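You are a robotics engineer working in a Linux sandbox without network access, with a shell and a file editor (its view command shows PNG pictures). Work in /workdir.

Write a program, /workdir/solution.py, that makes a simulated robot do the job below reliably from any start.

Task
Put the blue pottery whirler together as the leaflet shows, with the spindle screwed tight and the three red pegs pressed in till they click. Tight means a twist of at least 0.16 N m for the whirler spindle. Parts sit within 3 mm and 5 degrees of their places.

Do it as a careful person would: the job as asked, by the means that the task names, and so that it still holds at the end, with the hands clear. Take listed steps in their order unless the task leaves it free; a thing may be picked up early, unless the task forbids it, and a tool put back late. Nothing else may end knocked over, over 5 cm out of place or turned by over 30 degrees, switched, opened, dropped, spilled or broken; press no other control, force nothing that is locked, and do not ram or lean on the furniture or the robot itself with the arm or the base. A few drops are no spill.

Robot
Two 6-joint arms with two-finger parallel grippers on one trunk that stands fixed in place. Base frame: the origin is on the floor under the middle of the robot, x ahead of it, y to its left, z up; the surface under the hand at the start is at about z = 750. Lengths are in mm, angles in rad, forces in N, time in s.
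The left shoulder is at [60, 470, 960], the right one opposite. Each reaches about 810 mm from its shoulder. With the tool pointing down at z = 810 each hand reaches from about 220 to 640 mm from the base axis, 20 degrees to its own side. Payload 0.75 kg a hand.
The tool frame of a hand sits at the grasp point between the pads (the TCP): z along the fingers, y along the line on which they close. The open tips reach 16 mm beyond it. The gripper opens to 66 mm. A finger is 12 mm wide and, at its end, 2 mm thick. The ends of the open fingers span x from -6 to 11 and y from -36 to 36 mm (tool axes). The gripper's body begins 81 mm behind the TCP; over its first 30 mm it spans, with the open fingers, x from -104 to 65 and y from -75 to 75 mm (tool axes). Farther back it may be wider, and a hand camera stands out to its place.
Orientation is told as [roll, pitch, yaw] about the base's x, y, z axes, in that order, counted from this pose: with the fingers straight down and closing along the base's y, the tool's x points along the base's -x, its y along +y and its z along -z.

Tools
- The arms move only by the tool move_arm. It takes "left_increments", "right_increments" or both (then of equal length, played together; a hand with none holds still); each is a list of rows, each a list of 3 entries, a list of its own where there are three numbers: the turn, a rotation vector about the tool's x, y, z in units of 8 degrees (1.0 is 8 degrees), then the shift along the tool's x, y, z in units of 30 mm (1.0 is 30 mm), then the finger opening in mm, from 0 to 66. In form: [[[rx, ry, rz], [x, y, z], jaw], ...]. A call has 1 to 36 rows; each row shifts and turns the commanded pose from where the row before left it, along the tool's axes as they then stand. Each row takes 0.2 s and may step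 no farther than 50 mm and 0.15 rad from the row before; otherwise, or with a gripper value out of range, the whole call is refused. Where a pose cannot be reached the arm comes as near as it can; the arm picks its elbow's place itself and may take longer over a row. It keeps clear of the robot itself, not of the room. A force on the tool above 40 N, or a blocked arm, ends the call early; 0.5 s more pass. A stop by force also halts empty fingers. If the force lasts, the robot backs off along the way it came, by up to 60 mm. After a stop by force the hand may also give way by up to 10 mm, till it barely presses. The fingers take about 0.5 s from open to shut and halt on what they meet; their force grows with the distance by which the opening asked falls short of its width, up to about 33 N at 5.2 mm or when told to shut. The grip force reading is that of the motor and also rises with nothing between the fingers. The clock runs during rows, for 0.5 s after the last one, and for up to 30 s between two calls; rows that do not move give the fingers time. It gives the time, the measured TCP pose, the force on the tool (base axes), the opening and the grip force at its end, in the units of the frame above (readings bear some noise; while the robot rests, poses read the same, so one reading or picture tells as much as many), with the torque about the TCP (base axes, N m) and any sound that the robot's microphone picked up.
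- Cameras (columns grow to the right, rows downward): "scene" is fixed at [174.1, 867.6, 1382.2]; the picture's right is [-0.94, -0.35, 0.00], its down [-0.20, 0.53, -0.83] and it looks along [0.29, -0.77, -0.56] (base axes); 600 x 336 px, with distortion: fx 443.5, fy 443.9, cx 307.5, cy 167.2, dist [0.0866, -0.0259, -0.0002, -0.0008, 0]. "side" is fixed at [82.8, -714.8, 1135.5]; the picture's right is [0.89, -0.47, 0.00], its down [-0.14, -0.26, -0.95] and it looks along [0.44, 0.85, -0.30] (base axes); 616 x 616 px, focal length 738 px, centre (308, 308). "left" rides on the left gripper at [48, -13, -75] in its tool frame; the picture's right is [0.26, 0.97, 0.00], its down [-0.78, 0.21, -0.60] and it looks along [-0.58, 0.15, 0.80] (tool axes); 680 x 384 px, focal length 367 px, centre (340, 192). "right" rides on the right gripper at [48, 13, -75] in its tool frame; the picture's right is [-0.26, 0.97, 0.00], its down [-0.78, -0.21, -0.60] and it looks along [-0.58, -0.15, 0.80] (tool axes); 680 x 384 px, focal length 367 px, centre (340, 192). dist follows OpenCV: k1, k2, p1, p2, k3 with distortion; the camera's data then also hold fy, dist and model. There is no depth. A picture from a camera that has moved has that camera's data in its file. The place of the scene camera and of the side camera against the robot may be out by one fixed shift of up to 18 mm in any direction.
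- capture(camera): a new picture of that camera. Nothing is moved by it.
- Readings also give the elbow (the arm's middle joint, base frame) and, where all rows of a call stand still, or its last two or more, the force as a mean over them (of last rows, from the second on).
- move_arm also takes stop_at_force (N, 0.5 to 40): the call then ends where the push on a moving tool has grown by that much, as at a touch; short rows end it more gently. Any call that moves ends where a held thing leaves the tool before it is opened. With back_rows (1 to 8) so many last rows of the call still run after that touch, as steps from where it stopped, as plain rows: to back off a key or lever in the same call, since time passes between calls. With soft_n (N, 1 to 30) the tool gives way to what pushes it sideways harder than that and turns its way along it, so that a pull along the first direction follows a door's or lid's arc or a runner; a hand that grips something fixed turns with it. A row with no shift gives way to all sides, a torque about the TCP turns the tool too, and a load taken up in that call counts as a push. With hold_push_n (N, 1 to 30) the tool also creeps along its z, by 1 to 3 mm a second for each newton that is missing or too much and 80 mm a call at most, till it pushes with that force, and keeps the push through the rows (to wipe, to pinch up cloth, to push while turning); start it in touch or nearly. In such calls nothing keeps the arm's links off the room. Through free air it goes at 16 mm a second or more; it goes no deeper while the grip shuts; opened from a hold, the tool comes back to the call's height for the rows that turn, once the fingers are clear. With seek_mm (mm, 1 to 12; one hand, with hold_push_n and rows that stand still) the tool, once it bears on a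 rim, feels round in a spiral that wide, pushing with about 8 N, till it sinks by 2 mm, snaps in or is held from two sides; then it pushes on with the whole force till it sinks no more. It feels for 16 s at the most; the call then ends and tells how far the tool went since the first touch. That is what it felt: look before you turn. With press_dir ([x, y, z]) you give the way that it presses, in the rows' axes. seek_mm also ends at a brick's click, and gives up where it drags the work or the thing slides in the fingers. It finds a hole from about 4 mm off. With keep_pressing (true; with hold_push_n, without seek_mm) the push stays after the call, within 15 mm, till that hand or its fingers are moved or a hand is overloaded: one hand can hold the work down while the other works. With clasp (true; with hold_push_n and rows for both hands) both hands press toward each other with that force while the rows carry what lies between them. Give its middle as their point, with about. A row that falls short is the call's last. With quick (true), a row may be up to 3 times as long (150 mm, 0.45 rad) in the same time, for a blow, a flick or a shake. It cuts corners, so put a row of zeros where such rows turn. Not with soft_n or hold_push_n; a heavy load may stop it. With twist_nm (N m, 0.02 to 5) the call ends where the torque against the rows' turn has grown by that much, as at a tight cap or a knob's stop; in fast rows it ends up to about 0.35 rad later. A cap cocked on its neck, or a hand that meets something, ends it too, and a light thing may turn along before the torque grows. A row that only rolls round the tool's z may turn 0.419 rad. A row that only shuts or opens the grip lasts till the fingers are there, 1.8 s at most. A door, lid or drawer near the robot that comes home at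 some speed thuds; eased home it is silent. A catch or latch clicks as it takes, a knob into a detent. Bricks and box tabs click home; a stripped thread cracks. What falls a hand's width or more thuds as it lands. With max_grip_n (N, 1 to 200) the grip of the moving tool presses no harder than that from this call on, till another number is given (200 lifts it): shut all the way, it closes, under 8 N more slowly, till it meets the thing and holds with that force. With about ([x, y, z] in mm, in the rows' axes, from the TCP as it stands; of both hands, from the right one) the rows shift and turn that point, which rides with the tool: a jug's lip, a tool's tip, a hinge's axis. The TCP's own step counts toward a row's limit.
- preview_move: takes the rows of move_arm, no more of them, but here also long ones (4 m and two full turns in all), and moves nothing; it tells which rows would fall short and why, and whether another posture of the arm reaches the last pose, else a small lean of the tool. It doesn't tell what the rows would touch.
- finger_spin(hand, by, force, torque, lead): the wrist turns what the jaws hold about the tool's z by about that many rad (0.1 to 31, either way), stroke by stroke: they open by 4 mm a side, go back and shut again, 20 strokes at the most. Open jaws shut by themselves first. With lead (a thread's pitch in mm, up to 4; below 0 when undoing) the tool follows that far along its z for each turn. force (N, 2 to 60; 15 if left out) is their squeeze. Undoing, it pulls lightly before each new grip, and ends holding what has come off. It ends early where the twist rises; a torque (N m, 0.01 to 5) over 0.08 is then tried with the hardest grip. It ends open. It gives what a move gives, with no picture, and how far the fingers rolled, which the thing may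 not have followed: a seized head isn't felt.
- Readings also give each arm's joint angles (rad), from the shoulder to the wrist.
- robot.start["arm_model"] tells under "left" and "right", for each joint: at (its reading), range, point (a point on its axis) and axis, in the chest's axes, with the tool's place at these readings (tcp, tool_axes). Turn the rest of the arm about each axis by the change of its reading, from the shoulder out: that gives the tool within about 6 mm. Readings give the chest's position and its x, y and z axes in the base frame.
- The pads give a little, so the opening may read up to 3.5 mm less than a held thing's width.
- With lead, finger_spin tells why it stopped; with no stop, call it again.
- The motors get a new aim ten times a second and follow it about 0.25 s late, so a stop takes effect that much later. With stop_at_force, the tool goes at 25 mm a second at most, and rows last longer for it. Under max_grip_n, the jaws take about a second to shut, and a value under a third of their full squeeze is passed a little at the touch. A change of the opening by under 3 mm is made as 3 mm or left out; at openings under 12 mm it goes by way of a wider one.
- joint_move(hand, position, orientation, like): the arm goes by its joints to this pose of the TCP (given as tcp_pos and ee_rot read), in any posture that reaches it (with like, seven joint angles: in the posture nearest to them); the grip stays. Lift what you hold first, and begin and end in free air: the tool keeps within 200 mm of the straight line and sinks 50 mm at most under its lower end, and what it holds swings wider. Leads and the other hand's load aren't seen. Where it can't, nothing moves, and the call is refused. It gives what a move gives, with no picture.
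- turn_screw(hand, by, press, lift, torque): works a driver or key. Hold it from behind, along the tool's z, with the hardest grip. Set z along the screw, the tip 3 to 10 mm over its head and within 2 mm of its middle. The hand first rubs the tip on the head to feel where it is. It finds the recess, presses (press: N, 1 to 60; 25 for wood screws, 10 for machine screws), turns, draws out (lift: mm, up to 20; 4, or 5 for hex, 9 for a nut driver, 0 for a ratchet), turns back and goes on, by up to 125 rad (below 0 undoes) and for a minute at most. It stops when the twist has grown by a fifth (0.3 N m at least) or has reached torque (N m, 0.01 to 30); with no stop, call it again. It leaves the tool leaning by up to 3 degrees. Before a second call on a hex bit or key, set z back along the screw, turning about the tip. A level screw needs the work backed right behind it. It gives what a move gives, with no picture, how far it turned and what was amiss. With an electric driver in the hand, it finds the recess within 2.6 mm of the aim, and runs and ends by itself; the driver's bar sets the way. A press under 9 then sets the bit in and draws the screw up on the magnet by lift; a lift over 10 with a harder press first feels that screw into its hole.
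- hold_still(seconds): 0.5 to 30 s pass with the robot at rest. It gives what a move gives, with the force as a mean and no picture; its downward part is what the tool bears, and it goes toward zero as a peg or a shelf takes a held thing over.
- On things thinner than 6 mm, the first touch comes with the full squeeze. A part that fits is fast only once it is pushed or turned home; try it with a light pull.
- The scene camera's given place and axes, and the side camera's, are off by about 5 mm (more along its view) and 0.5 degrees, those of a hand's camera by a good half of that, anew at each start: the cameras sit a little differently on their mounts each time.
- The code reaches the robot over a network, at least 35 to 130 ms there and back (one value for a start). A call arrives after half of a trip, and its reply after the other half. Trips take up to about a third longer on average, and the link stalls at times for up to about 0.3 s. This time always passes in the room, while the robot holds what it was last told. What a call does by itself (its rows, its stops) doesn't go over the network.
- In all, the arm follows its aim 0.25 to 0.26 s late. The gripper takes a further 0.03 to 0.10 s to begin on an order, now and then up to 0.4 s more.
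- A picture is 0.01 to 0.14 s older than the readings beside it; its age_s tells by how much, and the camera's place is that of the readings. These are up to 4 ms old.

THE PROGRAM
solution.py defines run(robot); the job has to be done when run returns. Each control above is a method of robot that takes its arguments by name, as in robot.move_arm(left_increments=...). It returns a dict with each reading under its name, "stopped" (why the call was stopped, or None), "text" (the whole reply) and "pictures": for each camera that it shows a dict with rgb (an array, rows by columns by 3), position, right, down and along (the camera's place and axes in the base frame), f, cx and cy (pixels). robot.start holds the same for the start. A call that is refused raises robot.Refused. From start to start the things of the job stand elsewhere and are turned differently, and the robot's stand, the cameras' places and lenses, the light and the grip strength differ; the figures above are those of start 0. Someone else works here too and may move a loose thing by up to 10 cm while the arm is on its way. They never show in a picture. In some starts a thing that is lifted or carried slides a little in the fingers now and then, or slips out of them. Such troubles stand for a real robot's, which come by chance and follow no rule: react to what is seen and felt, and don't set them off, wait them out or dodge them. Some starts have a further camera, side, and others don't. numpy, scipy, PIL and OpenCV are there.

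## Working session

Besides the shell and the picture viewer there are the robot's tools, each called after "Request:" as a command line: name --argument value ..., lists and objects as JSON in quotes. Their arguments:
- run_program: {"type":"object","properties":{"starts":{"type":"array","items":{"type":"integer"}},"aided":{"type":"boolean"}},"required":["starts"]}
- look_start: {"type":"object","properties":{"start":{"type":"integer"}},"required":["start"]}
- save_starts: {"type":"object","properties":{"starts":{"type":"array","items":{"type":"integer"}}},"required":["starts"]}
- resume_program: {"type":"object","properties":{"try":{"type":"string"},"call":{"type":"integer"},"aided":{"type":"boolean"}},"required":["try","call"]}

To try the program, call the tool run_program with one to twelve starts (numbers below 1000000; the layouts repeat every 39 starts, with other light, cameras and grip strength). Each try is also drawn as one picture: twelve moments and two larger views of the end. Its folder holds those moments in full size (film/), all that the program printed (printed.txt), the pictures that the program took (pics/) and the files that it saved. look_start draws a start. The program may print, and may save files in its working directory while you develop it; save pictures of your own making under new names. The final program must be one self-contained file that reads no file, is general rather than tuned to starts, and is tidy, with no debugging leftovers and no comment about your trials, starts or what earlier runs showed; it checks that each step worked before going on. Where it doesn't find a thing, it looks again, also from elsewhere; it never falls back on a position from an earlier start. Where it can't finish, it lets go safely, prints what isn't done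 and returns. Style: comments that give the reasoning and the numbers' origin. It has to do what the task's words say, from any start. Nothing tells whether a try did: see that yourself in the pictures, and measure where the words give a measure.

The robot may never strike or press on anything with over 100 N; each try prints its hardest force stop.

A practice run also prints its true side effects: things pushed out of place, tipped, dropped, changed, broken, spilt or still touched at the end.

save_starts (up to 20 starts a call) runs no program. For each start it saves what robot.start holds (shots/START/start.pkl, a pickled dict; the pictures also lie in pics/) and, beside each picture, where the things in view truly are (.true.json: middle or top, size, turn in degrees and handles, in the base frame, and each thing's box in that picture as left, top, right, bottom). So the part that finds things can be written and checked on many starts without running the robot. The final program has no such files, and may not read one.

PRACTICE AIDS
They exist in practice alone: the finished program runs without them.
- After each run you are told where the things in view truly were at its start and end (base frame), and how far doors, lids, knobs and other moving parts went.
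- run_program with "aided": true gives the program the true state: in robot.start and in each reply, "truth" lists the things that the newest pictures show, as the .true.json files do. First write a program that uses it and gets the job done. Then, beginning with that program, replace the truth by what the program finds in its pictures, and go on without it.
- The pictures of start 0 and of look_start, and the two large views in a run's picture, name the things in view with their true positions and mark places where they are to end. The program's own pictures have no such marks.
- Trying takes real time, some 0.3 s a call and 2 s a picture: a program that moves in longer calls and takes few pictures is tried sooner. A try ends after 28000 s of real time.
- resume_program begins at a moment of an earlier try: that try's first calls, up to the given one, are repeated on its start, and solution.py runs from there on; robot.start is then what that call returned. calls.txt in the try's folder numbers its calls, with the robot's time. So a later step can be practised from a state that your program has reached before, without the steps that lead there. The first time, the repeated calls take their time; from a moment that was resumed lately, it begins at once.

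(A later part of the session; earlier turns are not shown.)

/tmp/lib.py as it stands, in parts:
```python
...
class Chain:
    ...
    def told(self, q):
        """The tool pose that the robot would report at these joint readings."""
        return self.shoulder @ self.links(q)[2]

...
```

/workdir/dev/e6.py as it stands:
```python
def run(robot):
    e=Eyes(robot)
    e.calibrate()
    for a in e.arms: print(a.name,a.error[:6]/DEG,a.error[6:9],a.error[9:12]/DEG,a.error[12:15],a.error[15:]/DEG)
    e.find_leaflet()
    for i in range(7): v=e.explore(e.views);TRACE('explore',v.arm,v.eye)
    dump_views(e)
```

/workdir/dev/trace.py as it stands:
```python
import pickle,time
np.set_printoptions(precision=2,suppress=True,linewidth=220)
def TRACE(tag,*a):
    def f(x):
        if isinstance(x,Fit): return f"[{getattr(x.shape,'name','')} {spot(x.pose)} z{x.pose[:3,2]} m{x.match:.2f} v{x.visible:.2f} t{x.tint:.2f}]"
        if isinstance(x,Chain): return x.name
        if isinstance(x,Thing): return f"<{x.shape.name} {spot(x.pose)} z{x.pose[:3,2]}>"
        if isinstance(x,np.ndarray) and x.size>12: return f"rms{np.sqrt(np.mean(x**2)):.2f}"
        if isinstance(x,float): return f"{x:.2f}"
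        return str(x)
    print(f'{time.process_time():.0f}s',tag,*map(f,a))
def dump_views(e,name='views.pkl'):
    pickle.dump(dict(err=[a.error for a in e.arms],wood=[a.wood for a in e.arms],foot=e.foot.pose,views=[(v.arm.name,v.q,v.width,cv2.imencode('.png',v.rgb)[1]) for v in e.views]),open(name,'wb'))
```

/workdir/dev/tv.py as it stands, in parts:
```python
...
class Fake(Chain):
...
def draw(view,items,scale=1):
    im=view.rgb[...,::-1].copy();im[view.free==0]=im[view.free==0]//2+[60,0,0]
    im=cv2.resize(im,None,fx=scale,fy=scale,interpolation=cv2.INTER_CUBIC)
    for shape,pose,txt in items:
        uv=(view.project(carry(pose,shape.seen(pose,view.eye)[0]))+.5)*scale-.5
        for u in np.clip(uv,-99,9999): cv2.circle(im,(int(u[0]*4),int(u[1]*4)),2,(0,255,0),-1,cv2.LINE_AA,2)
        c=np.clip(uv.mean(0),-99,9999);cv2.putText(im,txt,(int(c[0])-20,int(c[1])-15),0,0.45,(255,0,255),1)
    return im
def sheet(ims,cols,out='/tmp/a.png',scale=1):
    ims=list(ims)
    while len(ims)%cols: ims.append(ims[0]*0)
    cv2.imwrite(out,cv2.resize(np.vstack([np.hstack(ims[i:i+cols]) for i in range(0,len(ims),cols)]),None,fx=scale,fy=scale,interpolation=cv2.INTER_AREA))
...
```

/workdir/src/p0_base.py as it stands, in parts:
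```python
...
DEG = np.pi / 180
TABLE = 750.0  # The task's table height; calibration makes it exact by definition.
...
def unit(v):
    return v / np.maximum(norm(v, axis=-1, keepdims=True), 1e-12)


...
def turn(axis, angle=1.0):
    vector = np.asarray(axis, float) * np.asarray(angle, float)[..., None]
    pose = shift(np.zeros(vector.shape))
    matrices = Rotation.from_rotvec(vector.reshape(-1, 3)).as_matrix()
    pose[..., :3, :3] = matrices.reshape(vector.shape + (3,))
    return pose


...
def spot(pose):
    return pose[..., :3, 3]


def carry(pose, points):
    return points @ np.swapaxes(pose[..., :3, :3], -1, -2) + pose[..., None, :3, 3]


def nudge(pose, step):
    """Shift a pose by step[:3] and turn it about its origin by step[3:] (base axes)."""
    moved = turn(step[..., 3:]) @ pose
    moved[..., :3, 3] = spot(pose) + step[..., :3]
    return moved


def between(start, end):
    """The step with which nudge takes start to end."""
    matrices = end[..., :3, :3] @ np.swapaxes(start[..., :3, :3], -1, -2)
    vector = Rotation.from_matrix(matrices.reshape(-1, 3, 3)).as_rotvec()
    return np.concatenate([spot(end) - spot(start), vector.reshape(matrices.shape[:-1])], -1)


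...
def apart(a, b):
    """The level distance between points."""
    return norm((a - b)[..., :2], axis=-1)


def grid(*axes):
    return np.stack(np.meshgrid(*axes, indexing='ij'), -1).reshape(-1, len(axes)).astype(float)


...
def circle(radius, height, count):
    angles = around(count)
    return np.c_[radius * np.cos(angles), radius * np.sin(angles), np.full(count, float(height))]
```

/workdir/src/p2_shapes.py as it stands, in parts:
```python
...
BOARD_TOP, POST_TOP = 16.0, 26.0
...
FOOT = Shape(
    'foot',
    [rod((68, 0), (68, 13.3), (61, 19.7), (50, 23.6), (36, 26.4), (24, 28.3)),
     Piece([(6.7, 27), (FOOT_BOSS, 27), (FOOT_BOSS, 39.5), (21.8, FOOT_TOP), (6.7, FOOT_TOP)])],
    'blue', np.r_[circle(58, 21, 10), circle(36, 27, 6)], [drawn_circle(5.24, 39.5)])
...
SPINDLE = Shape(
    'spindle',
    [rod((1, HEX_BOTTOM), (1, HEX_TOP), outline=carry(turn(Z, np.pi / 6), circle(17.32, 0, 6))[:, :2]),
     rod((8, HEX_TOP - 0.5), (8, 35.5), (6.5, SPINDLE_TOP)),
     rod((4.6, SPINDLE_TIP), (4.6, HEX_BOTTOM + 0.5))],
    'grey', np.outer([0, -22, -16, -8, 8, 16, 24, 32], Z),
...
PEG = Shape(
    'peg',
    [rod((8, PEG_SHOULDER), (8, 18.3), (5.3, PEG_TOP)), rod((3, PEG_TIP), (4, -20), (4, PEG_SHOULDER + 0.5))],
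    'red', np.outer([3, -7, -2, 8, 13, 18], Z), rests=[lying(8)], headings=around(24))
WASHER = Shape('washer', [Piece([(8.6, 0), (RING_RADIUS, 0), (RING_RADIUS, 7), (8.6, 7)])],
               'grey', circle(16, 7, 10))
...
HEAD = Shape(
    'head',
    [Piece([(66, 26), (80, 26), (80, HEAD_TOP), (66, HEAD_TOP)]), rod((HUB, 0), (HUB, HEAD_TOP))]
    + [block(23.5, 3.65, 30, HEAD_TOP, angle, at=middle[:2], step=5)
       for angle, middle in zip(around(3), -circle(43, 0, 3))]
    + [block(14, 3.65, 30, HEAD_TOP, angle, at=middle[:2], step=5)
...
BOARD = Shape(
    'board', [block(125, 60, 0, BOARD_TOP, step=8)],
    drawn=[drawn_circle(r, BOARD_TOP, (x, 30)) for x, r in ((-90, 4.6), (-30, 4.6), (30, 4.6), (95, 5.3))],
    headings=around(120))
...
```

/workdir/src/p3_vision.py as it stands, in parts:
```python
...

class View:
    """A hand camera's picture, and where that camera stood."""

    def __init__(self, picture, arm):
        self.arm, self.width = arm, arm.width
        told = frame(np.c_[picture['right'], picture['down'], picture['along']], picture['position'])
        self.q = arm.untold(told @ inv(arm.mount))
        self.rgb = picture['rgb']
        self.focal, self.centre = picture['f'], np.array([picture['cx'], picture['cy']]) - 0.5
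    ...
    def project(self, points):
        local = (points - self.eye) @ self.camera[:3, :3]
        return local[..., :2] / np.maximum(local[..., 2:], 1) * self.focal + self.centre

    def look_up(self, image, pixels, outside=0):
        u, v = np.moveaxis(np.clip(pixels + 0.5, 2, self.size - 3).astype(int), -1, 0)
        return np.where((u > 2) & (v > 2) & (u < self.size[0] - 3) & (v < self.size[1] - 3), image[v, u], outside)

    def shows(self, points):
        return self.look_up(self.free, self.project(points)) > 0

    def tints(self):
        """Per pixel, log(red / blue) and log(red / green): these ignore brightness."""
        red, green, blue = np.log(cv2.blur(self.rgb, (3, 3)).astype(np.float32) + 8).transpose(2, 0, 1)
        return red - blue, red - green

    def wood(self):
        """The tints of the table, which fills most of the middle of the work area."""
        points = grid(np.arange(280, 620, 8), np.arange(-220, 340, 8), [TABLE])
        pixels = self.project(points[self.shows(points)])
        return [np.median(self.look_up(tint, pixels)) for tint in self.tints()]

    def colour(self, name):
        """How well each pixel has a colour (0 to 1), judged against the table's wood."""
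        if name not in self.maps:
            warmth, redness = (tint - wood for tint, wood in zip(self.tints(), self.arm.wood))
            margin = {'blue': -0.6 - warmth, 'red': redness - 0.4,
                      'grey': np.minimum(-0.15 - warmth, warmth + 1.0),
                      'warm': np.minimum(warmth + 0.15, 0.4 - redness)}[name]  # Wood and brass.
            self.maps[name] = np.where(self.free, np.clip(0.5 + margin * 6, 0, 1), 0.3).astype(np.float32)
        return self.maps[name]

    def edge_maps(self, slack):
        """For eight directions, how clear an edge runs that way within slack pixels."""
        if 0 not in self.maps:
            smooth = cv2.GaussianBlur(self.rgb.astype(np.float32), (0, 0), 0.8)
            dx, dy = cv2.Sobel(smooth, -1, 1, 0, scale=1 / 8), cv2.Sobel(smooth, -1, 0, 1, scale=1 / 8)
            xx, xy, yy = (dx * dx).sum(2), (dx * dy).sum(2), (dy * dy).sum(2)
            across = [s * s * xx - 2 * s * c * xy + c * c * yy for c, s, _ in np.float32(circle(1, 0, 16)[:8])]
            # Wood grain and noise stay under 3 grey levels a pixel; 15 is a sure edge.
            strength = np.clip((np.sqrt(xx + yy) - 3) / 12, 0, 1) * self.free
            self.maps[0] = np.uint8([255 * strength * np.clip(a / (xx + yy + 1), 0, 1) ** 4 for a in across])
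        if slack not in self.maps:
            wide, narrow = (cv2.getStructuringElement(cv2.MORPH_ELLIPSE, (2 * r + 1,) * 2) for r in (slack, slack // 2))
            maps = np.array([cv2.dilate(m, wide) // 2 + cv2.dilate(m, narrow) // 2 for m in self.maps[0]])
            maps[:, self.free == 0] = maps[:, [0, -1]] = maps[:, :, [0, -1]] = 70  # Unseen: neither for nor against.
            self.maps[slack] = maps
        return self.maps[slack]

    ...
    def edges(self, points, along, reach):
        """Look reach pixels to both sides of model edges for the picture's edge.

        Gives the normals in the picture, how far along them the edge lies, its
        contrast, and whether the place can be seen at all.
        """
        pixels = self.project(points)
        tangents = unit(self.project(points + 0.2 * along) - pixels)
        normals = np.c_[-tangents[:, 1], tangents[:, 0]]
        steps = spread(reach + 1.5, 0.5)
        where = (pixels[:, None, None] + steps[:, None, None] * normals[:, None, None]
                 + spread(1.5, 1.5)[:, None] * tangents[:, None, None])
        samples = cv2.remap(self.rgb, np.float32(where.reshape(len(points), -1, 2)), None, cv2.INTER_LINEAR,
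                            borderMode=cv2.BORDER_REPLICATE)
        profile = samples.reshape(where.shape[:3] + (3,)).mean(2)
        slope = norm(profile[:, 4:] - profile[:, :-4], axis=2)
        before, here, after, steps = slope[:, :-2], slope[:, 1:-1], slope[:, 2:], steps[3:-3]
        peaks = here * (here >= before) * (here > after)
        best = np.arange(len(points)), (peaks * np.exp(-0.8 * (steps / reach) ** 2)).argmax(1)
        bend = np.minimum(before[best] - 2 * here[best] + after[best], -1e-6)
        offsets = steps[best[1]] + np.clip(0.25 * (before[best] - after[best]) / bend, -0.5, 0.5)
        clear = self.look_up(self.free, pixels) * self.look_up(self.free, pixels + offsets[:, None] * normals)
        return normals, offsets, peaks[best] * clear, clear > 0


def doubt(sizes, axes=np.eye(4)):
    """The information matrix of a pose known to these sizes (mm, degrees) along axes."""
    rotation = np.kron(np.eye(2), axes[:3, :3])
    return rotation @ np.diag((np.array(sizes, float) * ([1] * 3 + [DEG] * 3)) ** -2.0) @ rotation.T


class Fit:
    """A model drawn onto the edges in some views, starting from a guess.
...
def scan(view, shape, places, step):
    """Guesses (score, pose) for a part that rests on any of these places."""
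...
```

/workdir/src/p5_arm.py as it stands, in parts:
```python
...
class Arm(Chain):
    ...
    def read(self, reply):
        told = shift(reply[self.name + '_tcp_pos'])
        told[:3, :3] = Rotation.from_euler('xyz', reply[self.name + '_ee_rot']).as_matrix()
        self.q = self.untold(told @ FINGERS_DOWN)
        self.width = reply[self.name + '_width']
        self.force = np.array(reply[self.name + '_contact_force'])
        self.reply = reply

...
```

View /tmp/a.png

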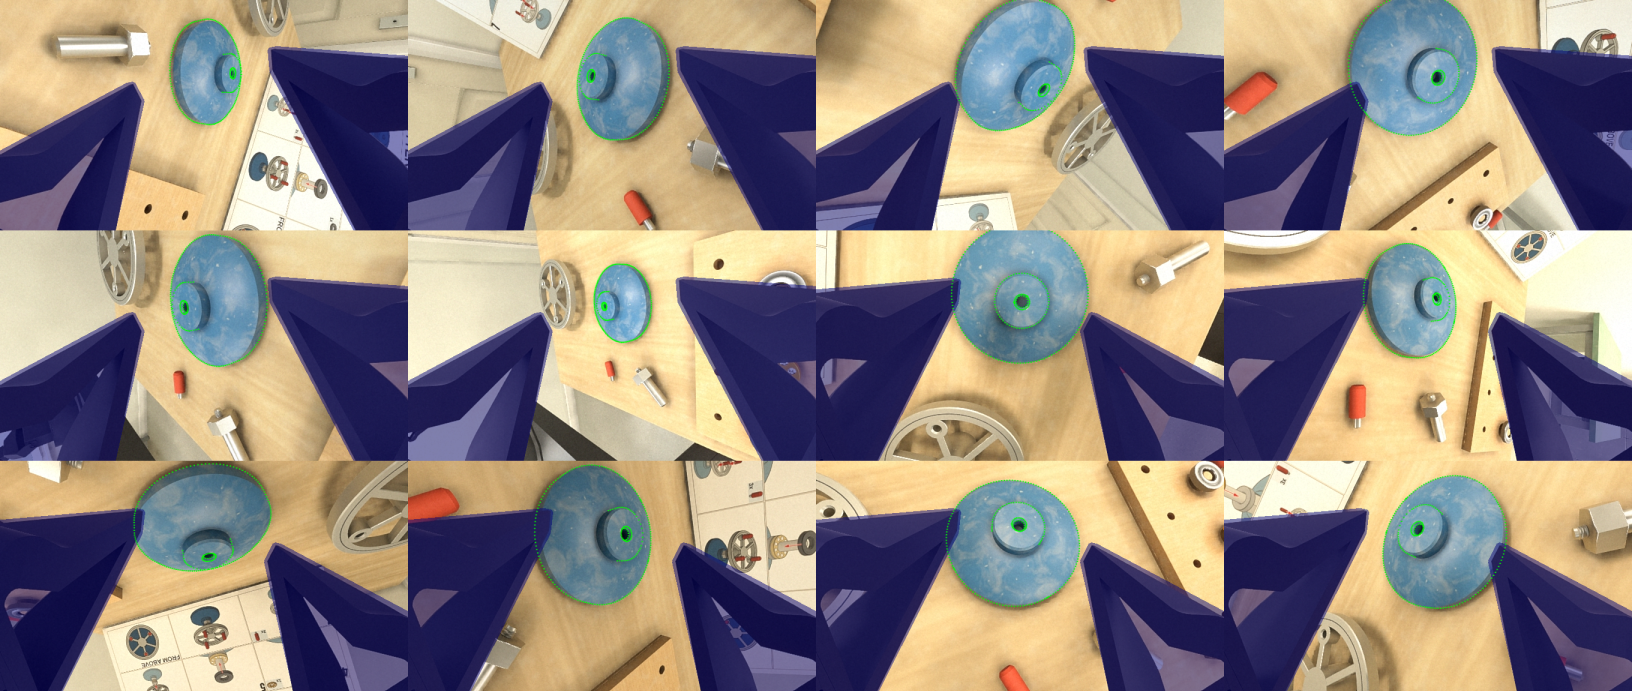

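```bash
cd /workdir; cat >> dev/tv.py <<'E'
def load(run):
    d=pickle.load(open(f'/workdir/runs/{run}/views.pkl','rb'));A={}
    for n,err,w in zip(('left','right'),d['err'],d['wood']): A[n]=Fake(n);A[n].error=err;A[n].wood=w
    V=[]
    for n,q,width,png in d['views']:
        a=A[n];a.width=width;c=a.told(q)@a.mount
        V.append(View(dict(right=c[:3,0],down=c[:3,1],along=c[:3,2],position=c[:3,3],rgb=cv2.imdecode(png,1),f=367.4,cx=340,cy=192),a))
    return A,V,d['foot']
def truth(run):
    i=int(run.split('start')[1])%39;T={}
    for f in glob.glob(f'/workdir/shots/{i}/pics/*.true.json'):
        for x in json.load(open(f))['things']: T[(x['name'],tuple(x['centre']))]=x
    return list(T.values())
RUNS=['008_start0','009_start7','009_start13','009_start24','009_start27']
E
python3 - <<'E'
p='/workdir/src/p3_vision.py';s=open(p).read()
s=s.replace('''    def edge_maps(self, slack):''','''    def stark(self):
        """The picture with departures from the wood's colour stressed, and shadows on it subdued."""
        if 'stark' not in self.maps:
            warmth, redness = self.arm.wood
            wood = unit(np.exp([0, -redness, -warmth]))
            self.maps['stark'] = self.rgb @ np.float32(KK[0] * np.eye(3) - (KK[0] - KK[1]) * np.outer(wood, wood))
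        return self.maps['stark']

    def edge_maps(self, slack):''')
s=s.replace("cv2.GaussianBlur(self.rgb.astype(np.float32), (0, 0), 0.8)","cv2.GaussianBlur(self.stark(), (0, 0), 0.8)").replace("cv2.remap(self.rgb,","cv2.remap(self.stark(),")
open(p,'w').write(s)
E
cat > /tmp/t.py <<'E'
exec(open('/workdir/dev/tv.py').read())
D=[load(r) for r in RUNS]
for A,V,F in D: print([np.array([v.wood() for v in V if v.arm is a])[:,0] for a in A.values()])
for KK in ((1,1),(2,.7),(2.5,.6),(3,.5)):
    rng=np.random.default_rng(0);E=[];M=[];N=[]
    for A,V,F in D:
        for a in A.values(): a.wood=np.nanmedian([v.wood() for v in V if v.arm is a],0)
        for v in V[2:16]:
            v.maps={}
            for k in range(4):
                g=nudge(F,np.r_[rng.normal(0,1.5,3)+unit(v.eye-spot(F))*rng.normal(0,8),rng.normal(0,3*DEG,2),0])
                f=Fit(FOOT,g,[v],doubt([30,30,30,5,5,.1]),6);d=between(F,f.pose);E.append([norm(d[:3]),norm(d[3:5])/DEG]);M.append(f.match)
            P=spot(F)+circle(100,0,60);N.append(np.median(v.edges(P,np.tile(X,(60,1)),1.5)[2][v.shows(P)]))
    E=np.array(E);M=np.array(M);ok=E[:,0]<2
    print(KK,'conv',ok.mean(),'err',np.sqrt((E[ok]**2).mean(0)),'match ok',np.percentile(M[ok],[2,50]),'bad',np.percentile(M[~ok],[50,100]) if (~ok).any() else '','noise',np.percentile(N,[50,100]))
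E
OMP_NUM_THREADS=1 python3 /tmp/t.py
```

```text
[array([0.35, 0.36, 0.35, 0.34, 0.35, 0.36, 0.37, 0.36, 0.33, 0.35, 0.36, 0.34, 0.35], dtype=float32), array([0.38, 0.37, 0.38, 0.39, 0.38, 0.38, 0.39, 0.38, 0.41, 0.38], dtype=float32)]
[array([0.4 , 0.41, 0.41, 0.4 , 0.39, 0.45, 0.41, 0.41, 0.37, 0.4 , 0.43, 0.4 ], dtype=float32), array([0.53, 0.46, 0.48, 0.46, 0.48, 0.47, 0.51, 0.44, 0.5 , 0.51, 0.53], dtype=float32)]
[array([0.62, 0.61, 0.63, 0.64, 0.63, 0.57, 0.62, 0.64, 0.61, 0.64, 0.62, 0.65], dtype=float32), array([0.41, 0.41, 0.41, 0.4 , 0.4 , 0.41, 0.42, 0.42, 0.4 , 0.38, 0.41], dtype=float32)]
[array([0.35, 0.34, 0.33, 0.35, 0.31, 0.36, 0.33, 0.33, 0.3 , 0.35, 0.33, 0.34], dtype=float32), array([0.36, 0.35, 0.37, 0.36, 0.35, 0.36, 0.35, 0.37, 0.36, 0.34, 0.36], dtype=float32)]
[array([0.4 , 0.41, 0.4 , 0.39, 0.4 , 0.39, 0.42, 0.41, 0.38, 0.39, 0.38, 0.4 , 0.41, 0.39, 0.41], dtype=float32), array([0.33, 0.4 , 0.41, 0.39, 0.4 , 0.39, 0.39, 0.41, 0.4 , 0.43, 0.15, 0.42], dtype=float32)]
(1, 1) conv 0.9214285714285714 err [0.58 0.43] match ok [0.77 0.9 ] bad [0.59 0.72] noise [3.74 5.2 ]
(2, 0.7) conv 0.9571428571428572 err [0.59 0.23] match ok [0.79 0.89] bad [0.54 0.65] noise [3.6  4.91]
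(2.5, 0.6) conv 0.9428571428571428 err [0.53 0.22] match ok [0.77 0.88] bad [0.64 0.89] noise [3.86 5.18]
(3, 0.5) conv 0.9392857142857143 err [0.52 0.21] match ok [0.76 0.87] bad [0.64 0.88] noise [4.27 6.04]
```

```bash
cd /workdir; python3 - <<'E'
p='/workdir/src/p3_vision.py';s=open(p).read()
s=s.replace("KK[0] * np.eye(3) - (KK[0] - KK[1]) * np.outer(wood, wood)","2 * np.eye(3) - 1.3 * np.outer(wood, wood)")
s=s.replace("""        pixels = self.project(points[self.shows(points)])
        return [np.median(self.look_up(tint, pixels)) for tint in self.tints()]""","""        pixels = self.project(points[self.shows(points)])
        pixels = pixels[self.look_up(self.rgb[..., 0], pixels) < GLARE]
        return np.array([self.look_up(tint, pixels) for tint in self.tints()])""")
s=s.replace('''"""The tints of the table, which fills most of the middle of the work area."""''','''"""Tints from the middle of the work area, most of which is bare table."""''')
s=s.replace("""            self.maps[name] = np.where(self.free, np.clip(0.5 + margin * 6, 0, 1), 0.3).astype(np.float32)""","""            fits = np.clip(0.5 + margin * 6, 0, 1)
            if name in ('grey', 'warm'):  # In glare, wood and metal look alike.
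                fits[self.rgb[..., :2].min(2) >= GLARE] = 0.55
            self.maps[name] = np.where(self.free, fits, 0.3).astype(np.float32)""")
s=s.replace("class View:","GLARE = 248  # Pixels this bright have lost their colour.\n\n\nclass View:")
open(p,'w').write(s)
p='/workdir/dev/tv.py';s=open(p).read()
s=s.replace("    return A,V,d['foot']","    for a in A.values(): a.wood=np.median(np.hstack([v.wood() for v in V if v.arm is a]),1)\n    return A,V,d['foot']")
open(p,'w').write(s)
E
cat > /tmp/t.py <<'E'
exec(open('/workdir/dev/tv.py').read())
CFG={HEAD:(5,0,'head'),BOARD:(7,0,'board'),WASHER:(3,POST_TOP,'washer ring'),SPINDLE:(4,0,'spindle'),PEG:(3,0,'peg')}
res={s:[] for s in CFG};tm={s:0 for s in CFG};bad=[]
for run in RUNS:
    A,V,F=load(run);T=truth(run);ft=[t for t in T if 'foot' in t['name']][0]['centre']
    G=turn(Z,np.arctan2(F[1,3],F[0,3])-np.arctan2(ft[1],ft[0]))
    for v in V[::2]:
        for s,(step,h,names) in CFG.items():
            t0=time.time();places=grid(np.arange(200,760,step),np.arange(-400,580,step),[TABLE+h])
            tp=carry(G,np.array([t['centre'] for t in T if t['name'].split()[-1] in names.split()]))
            for sc,g in scan(v,s,places,step)[:5]:
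                if sc<.4: break
                f=Fit(s,g,[v],doubt([10,10,1.5,2,2,15] if s not in(PEG,SPINDLE) else [10,10,2,6,6,15]),step*.8);good=apart(tp,spot(f.pose)).min()<11
                res[s].append((good,sc,f.match,f.visible,f.tint,run[4:],V.index(v)))
                if not good and f.match>.55 and f.visible>.5 and f.tint>.5: bad.append(draw(v,[(s,f.pose,f'{s.name} {sc:.2f} {f.match:.2f} {f.visible:.2f} {f.tint:.2f}')]))
            tm[s]+=time.time()-t0
for s in CFG:
    R=np.array([r[:5] for r in res[s]]);g=R[:,0]>0;vis=R[:,3]>.6
    print(s.name,round(tm[s]/60,2),'s/view; true',(g&vis).sum(),'\n',np.percentile(R[g&vis,1:],[5,25,50,90],axis=0).T[[0,1,3]].ravel(),'\n false',(~g&vis).sum(),R[~g&vis][np.argsort(-R[~g&vis,2])[:4],1:].ravel())
print(len(bad))
if bad: sheet(bad[:12],3,scale=.8)
E
OMP_NUM_THREADS=1 python3 /tmp/t.py
```

```text
Still running in the background as job /tmp/bash_jobs.1000/8231b0627ad4 (pid 2604).
```

```bash
cat /tmp/bash_jobs.1000/8231b0627ad4/stdout; cat /tmp/bash_jobs.1000/8231b0627ad4/rc; ps aux | grep python | head; cd /workdir; ls; ls src dev runs; wc -l src/*; cat build.sh
```

```text
agent     2629  0.0  0.0   4320  2632 ?        S    12:18   0:00 grep python
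__pycache__
build.sh
dev
pics
runs
shots
solution.py
src
start0
dev:
an1.py
an2.py
an3.py
an4.py
crops.py
e1.py
e2.py
e3.py
e4.py
e5.py
e6.py
fing.py
geo1.py
geo2.py
geo3.py
geo4.py
geo5.py
geo6.py
kin.py
sfm.py
sfm_004_start0.pkl
sfm_004_start5.pkl
shapes.py
sheet.py
trace.py
tv.py
views_004_start0.pkl
views_004_start5.pkl
vis.py

runs:
003_start0
004_start0
004_start5
005_start0
006_start0
007_start0
008_start0
009_start1
009_start13
009_start24
009_start27
009_start32
009_start7

src:
p0_base.py
p1_kin.py
p2_shapes.py
p3_vision.py
p4_room.py
p5_arm.py
p6_eyes.py
  113 src/p0_base.py
   80 src/p1_kin.py
  192 src/p2_shapes.py
  218 src/p3_vision.py
  119 src/p4_room.py
  106 src/p5_arm.py
  227 src/p6_eyes.py
 1055 total
#!/bin/bash
# build.sh experiment.py -> solution.py with tracing ; build.sh -> final
cd /workdir
if [ -n "$1" ]; then cat src/p?_*.py dev/trace.py $1 > solution.py; else cat src/p?_*.py | grep -v '^ *TRACE(' > solution.py; fi
python3 -m py_compile solution.pycat: /tmp/bash_jobs.1000/8231b0627ad4/rc: No such file or directory
```

```bash
cd /workdir; cat src/p0_base.py src/p1_kin.py
```

```text
"""Put the pottery whirler together as its leaflet shows.

Order of the leaflet: foot, spindle (screwed in), washer, ball ring, washer,
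head, three pegs (pressed in).

The arms are soft and their readings are degrees off, so the program first
calibrates each arm and its camera by looking at the foot from several sides.
Parts are found by fitting the edges of their models to the hand cameras'
pictures: on the table before each grip, in the fingers before each fitting,
and on the whirler afterwards. Lengths are in mm, angles in rad, forces in N.
A pose is a 4 x 4 matrix in the base frame; most helpers take stacks of them.
"""
import itertools

import cv2
import numpy as np
from numpy.linalg import inv, norm
from scipy.spatial.transform import Rotation

X, Y, Z = np.eye(3)
DEG = np.pi / 180
TABLE = 750.0  # The task's table height; calibration makes it exact by definition.


class Trouble(Exception):
    """A step did not work out; the caller looks again and retries, or gives up."""


# ------------------------------------------------------------------ geometry

def unit(v):
    return v / np.maximum(norm(v, axis=-1, keepdims=True), 1e-12)


def shift(v):
    v = np.asarray(v, float)
    pose = np.tile(np.eye(4), v.shape[:-1] + (1, 1))
    pose[..., :3, 3] = v
    return pose


def turn(axis, angle=1.0):
    vector = np.asarray(axis, float) * np.asarray(angle, float)[..., None]
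    pose = shift(np.zeros(vector.shape))
    matrices = Rotation.from_rotvec(vector.reshape(-1, 3)).as_matrix()
    pose[..., :3, :3] = matrices.reshape(vector.shape + (3,))
    return pose


def frame(axes, origin):
    """The pose whose axes are nearest to the given (rounded) columns."""
    u, _, vt = np.linalg.svd(axes)
    pose = shift(origin)
    pose[:3, :3] = u @ vt
    return pose


def spot(pose):
    return pose[..., :3, 3]


def carry(pose, points):
    return points @ np.swapaxes(pose[..., :3, :3], -1, -2) + pose[..., None, :3, 3]


def nudge(pose, step):
    """Shift a pose by step[:3] and turn it about its origin by step[3:] (base axes)."""
    moved = turn(step[..., 3:]) @ pose
    moved[..., :3, 3] = spot(pose) + step[..., :3]
    return moved


def between(start, end):
    """The step with which nudge takes start to end."""
    matrices = end[..., :3, :3] @ np.swapaxes(start[..., :3, :3], -1, -2)
    vector = Rotation.from_matrix(matrices.reshape(-1, 3, 3)).as_rotvec()
    return np.concatenate([spot(end) - spot(start), vector.reshape(matrices.shape[:-1])], -1)


def lean(pose):
    """The angle between a pose's z and the vertical."""
    return np.arccos(np.clip(pose[..., 2, 2], -1, 1))


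def apart(a, b):
    """The level distance between points."""
    return norm((a - b)[..., :2], axis=-1)


def grid(*axes):
    return np.stack(np.meshgrid(*axes, indexing='ij'), -1).reshape(-1, len(axes)).astype(float)


def spread(reach, step):
    """Evenly spaced values from -reach to reach, 0 among them."""
    count = int(reach / step + 1e-6)
    return np.arange(-count, count + 1) * step


def around(count):
    return np.arange(count) * 2 * np.pi / count


def scattered(total, count):
    """Up to count indices, spread by the golden ratio so that no pattern is missed."""
    return np.unique(np.int32(np.arange(count) * 0.618034 % 1 * total))


def circle(radius, height, count):
    angles = around(count)
    return np.c_[radius * np.cos(angles), radius * np.sin(angles), np.full(count, float(height))]


# ---------------------------------------------------------------- kinematics

# Link lengths, the upper arm's built-in bend and the ranges are those of
# robot.start["arm_model"]. The elbow is kept from stretching and the wrist from
# straightening, because near those singular postures the arm does not follow well.
UPPER_ARM, BEND, FOREARM, HAND = 305.85, 0.196, 300.0, 199.7
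LOWEST = np.array([-1.7, -1.6, 0.55, -2.7, 0.28, -2.95])
HIGHEST = np.array([1.7, 1.17, 2.7, 2.7, 2.05, 2.95])
FINGERS_DOWN = turn(Y, np.pi)

# How far an arm may be from its model: joint zeros (the task speaks of 2 to 6
# degrees in all), the camera on its mount (half of 5 mm and 0.5 degrees, with a
# reserve), and the shoulder against the table.
ERROR_SIZES = np.r_[[1.5 * DEG] * 6, [3.0] * 3, [0.3 * DEG] * 3, 1.0, 1.0, 3.0, [0.2 * DEG] * 2, 1e-5]


class Chain:
    """One arm's geometry: as the robot reckons it, and as calibration finds it."""

    def __init__(self, name):
        self.side = s = {'left': -1.0, 'right': 1.0}[name]
        self.shoulder = shift([60, -470 * s, 960])
        # The camera's place on the gripper, as given in the task.
        axes = [[-0.256 * s, 0.9667, 0], [-0.7756, -0.2054 * s, -0.597], [-0.577, -0.1528 * s, 0.8023]]
        self.mount = frame(np.transpose(axes), [48.2, 12.8 * s, -74.7])
        self.error = np.zeros(len(ERROR_SIZES))

    def links(self, q):
        """Elbow, wrist and tool, from the shoulder."""
        upper = turn(Z, self.side * q[..., 0]) @ turn(Y, q[..., 1] + BEND)
        elbow = upper @ shift(Z * UPPER_ARM) @ turn(Y, q[..., 2] - BEND)
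        wrist = elbow @ shift(Z * FOREARM) @ turn(Z, self.side * q[..., 3])
        tool = wrist @ turn(Y, q[..., 4]) @ turn(Z, self.side * q[..., 5]) @ shift(Z * HAND)
        return elbow, wrist, tool

    def angles(self, tool):
        """The inverse of links (elbow up, wrist bent forward), and whether it reaches."""
        wrist = spot(tool) - HAND * tool[..., :3, 2]
        cosine = ((wrist ** 2).sum(-1) - UPPER_ARM ** 2 - FOREARM ** 2) / (2 * UPPER_ARM * FOREARM)
        fold = np.arccos(np.clip(cosine, -1, 1))
        waist = np.arctan2(wrist[..., 1], wrist[..., 0])
        pitch = (np.arctan2(norm(wrist[..., :2], axis=-1), wrist[..., 2])
                 - np.arctan2(FOREARM * np.sin(fold), UPPER_ARM + FOREARM * np.cos(fold)))
        rest = turn(Y, -pitch - fold) @ turn(Z, -waist) @ tool
        return np.stack([self.side * waist, pitch - BEND, fold + BEND,
                         self.side * np.arctan2(rest[..., 1, 2], rest[..., 0, 2]), lean(rest),
                         self.side * np.arctan2(rest[..., 2, 1], -rest[..., 2, 0])], -1)

    def told(self, q):
        """The tool pose that the robot would report at these joint readings."""
        return self.shoulder @ self.links(q)[2]

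    def untold(self, pose):
        return self.angles(inv(self.shoulder) @ pose)

    def base(self, error=None):
        return nudge(self.shoulder, (self.error if error is None else error)[12:])

    def tool(self, q, error=None):
        """Where the tool truly is at these joint readings."""
        error = self.error if error is None else error
        return self.base(error) @ self.links(q + error[:6])[2]

    def lens(self, error=None):
        """The camera in the tool's frame."""
        return nudge(self.mount, (self.error if error is None else error)[6:12])

    def camera(self, q, error=None):
        return self.tool(q, error) @ self.lens(error)

    def solve(self, tool):
        """The joint readings at which the tool truly has this pose."""
        return self.angles(inv(self.base()) @ tool) - self.error[:6]

    def leeway(self, q):
        """How far inside the allowed ranges a posture lies; below 0 it is out."""
        room = np.minimum(q - LOWEST, HIGHEST - q).min(-1)
        return np.where(q[..., 2] + self.error[2] > BEND + 0.2, room, -1.0)
```

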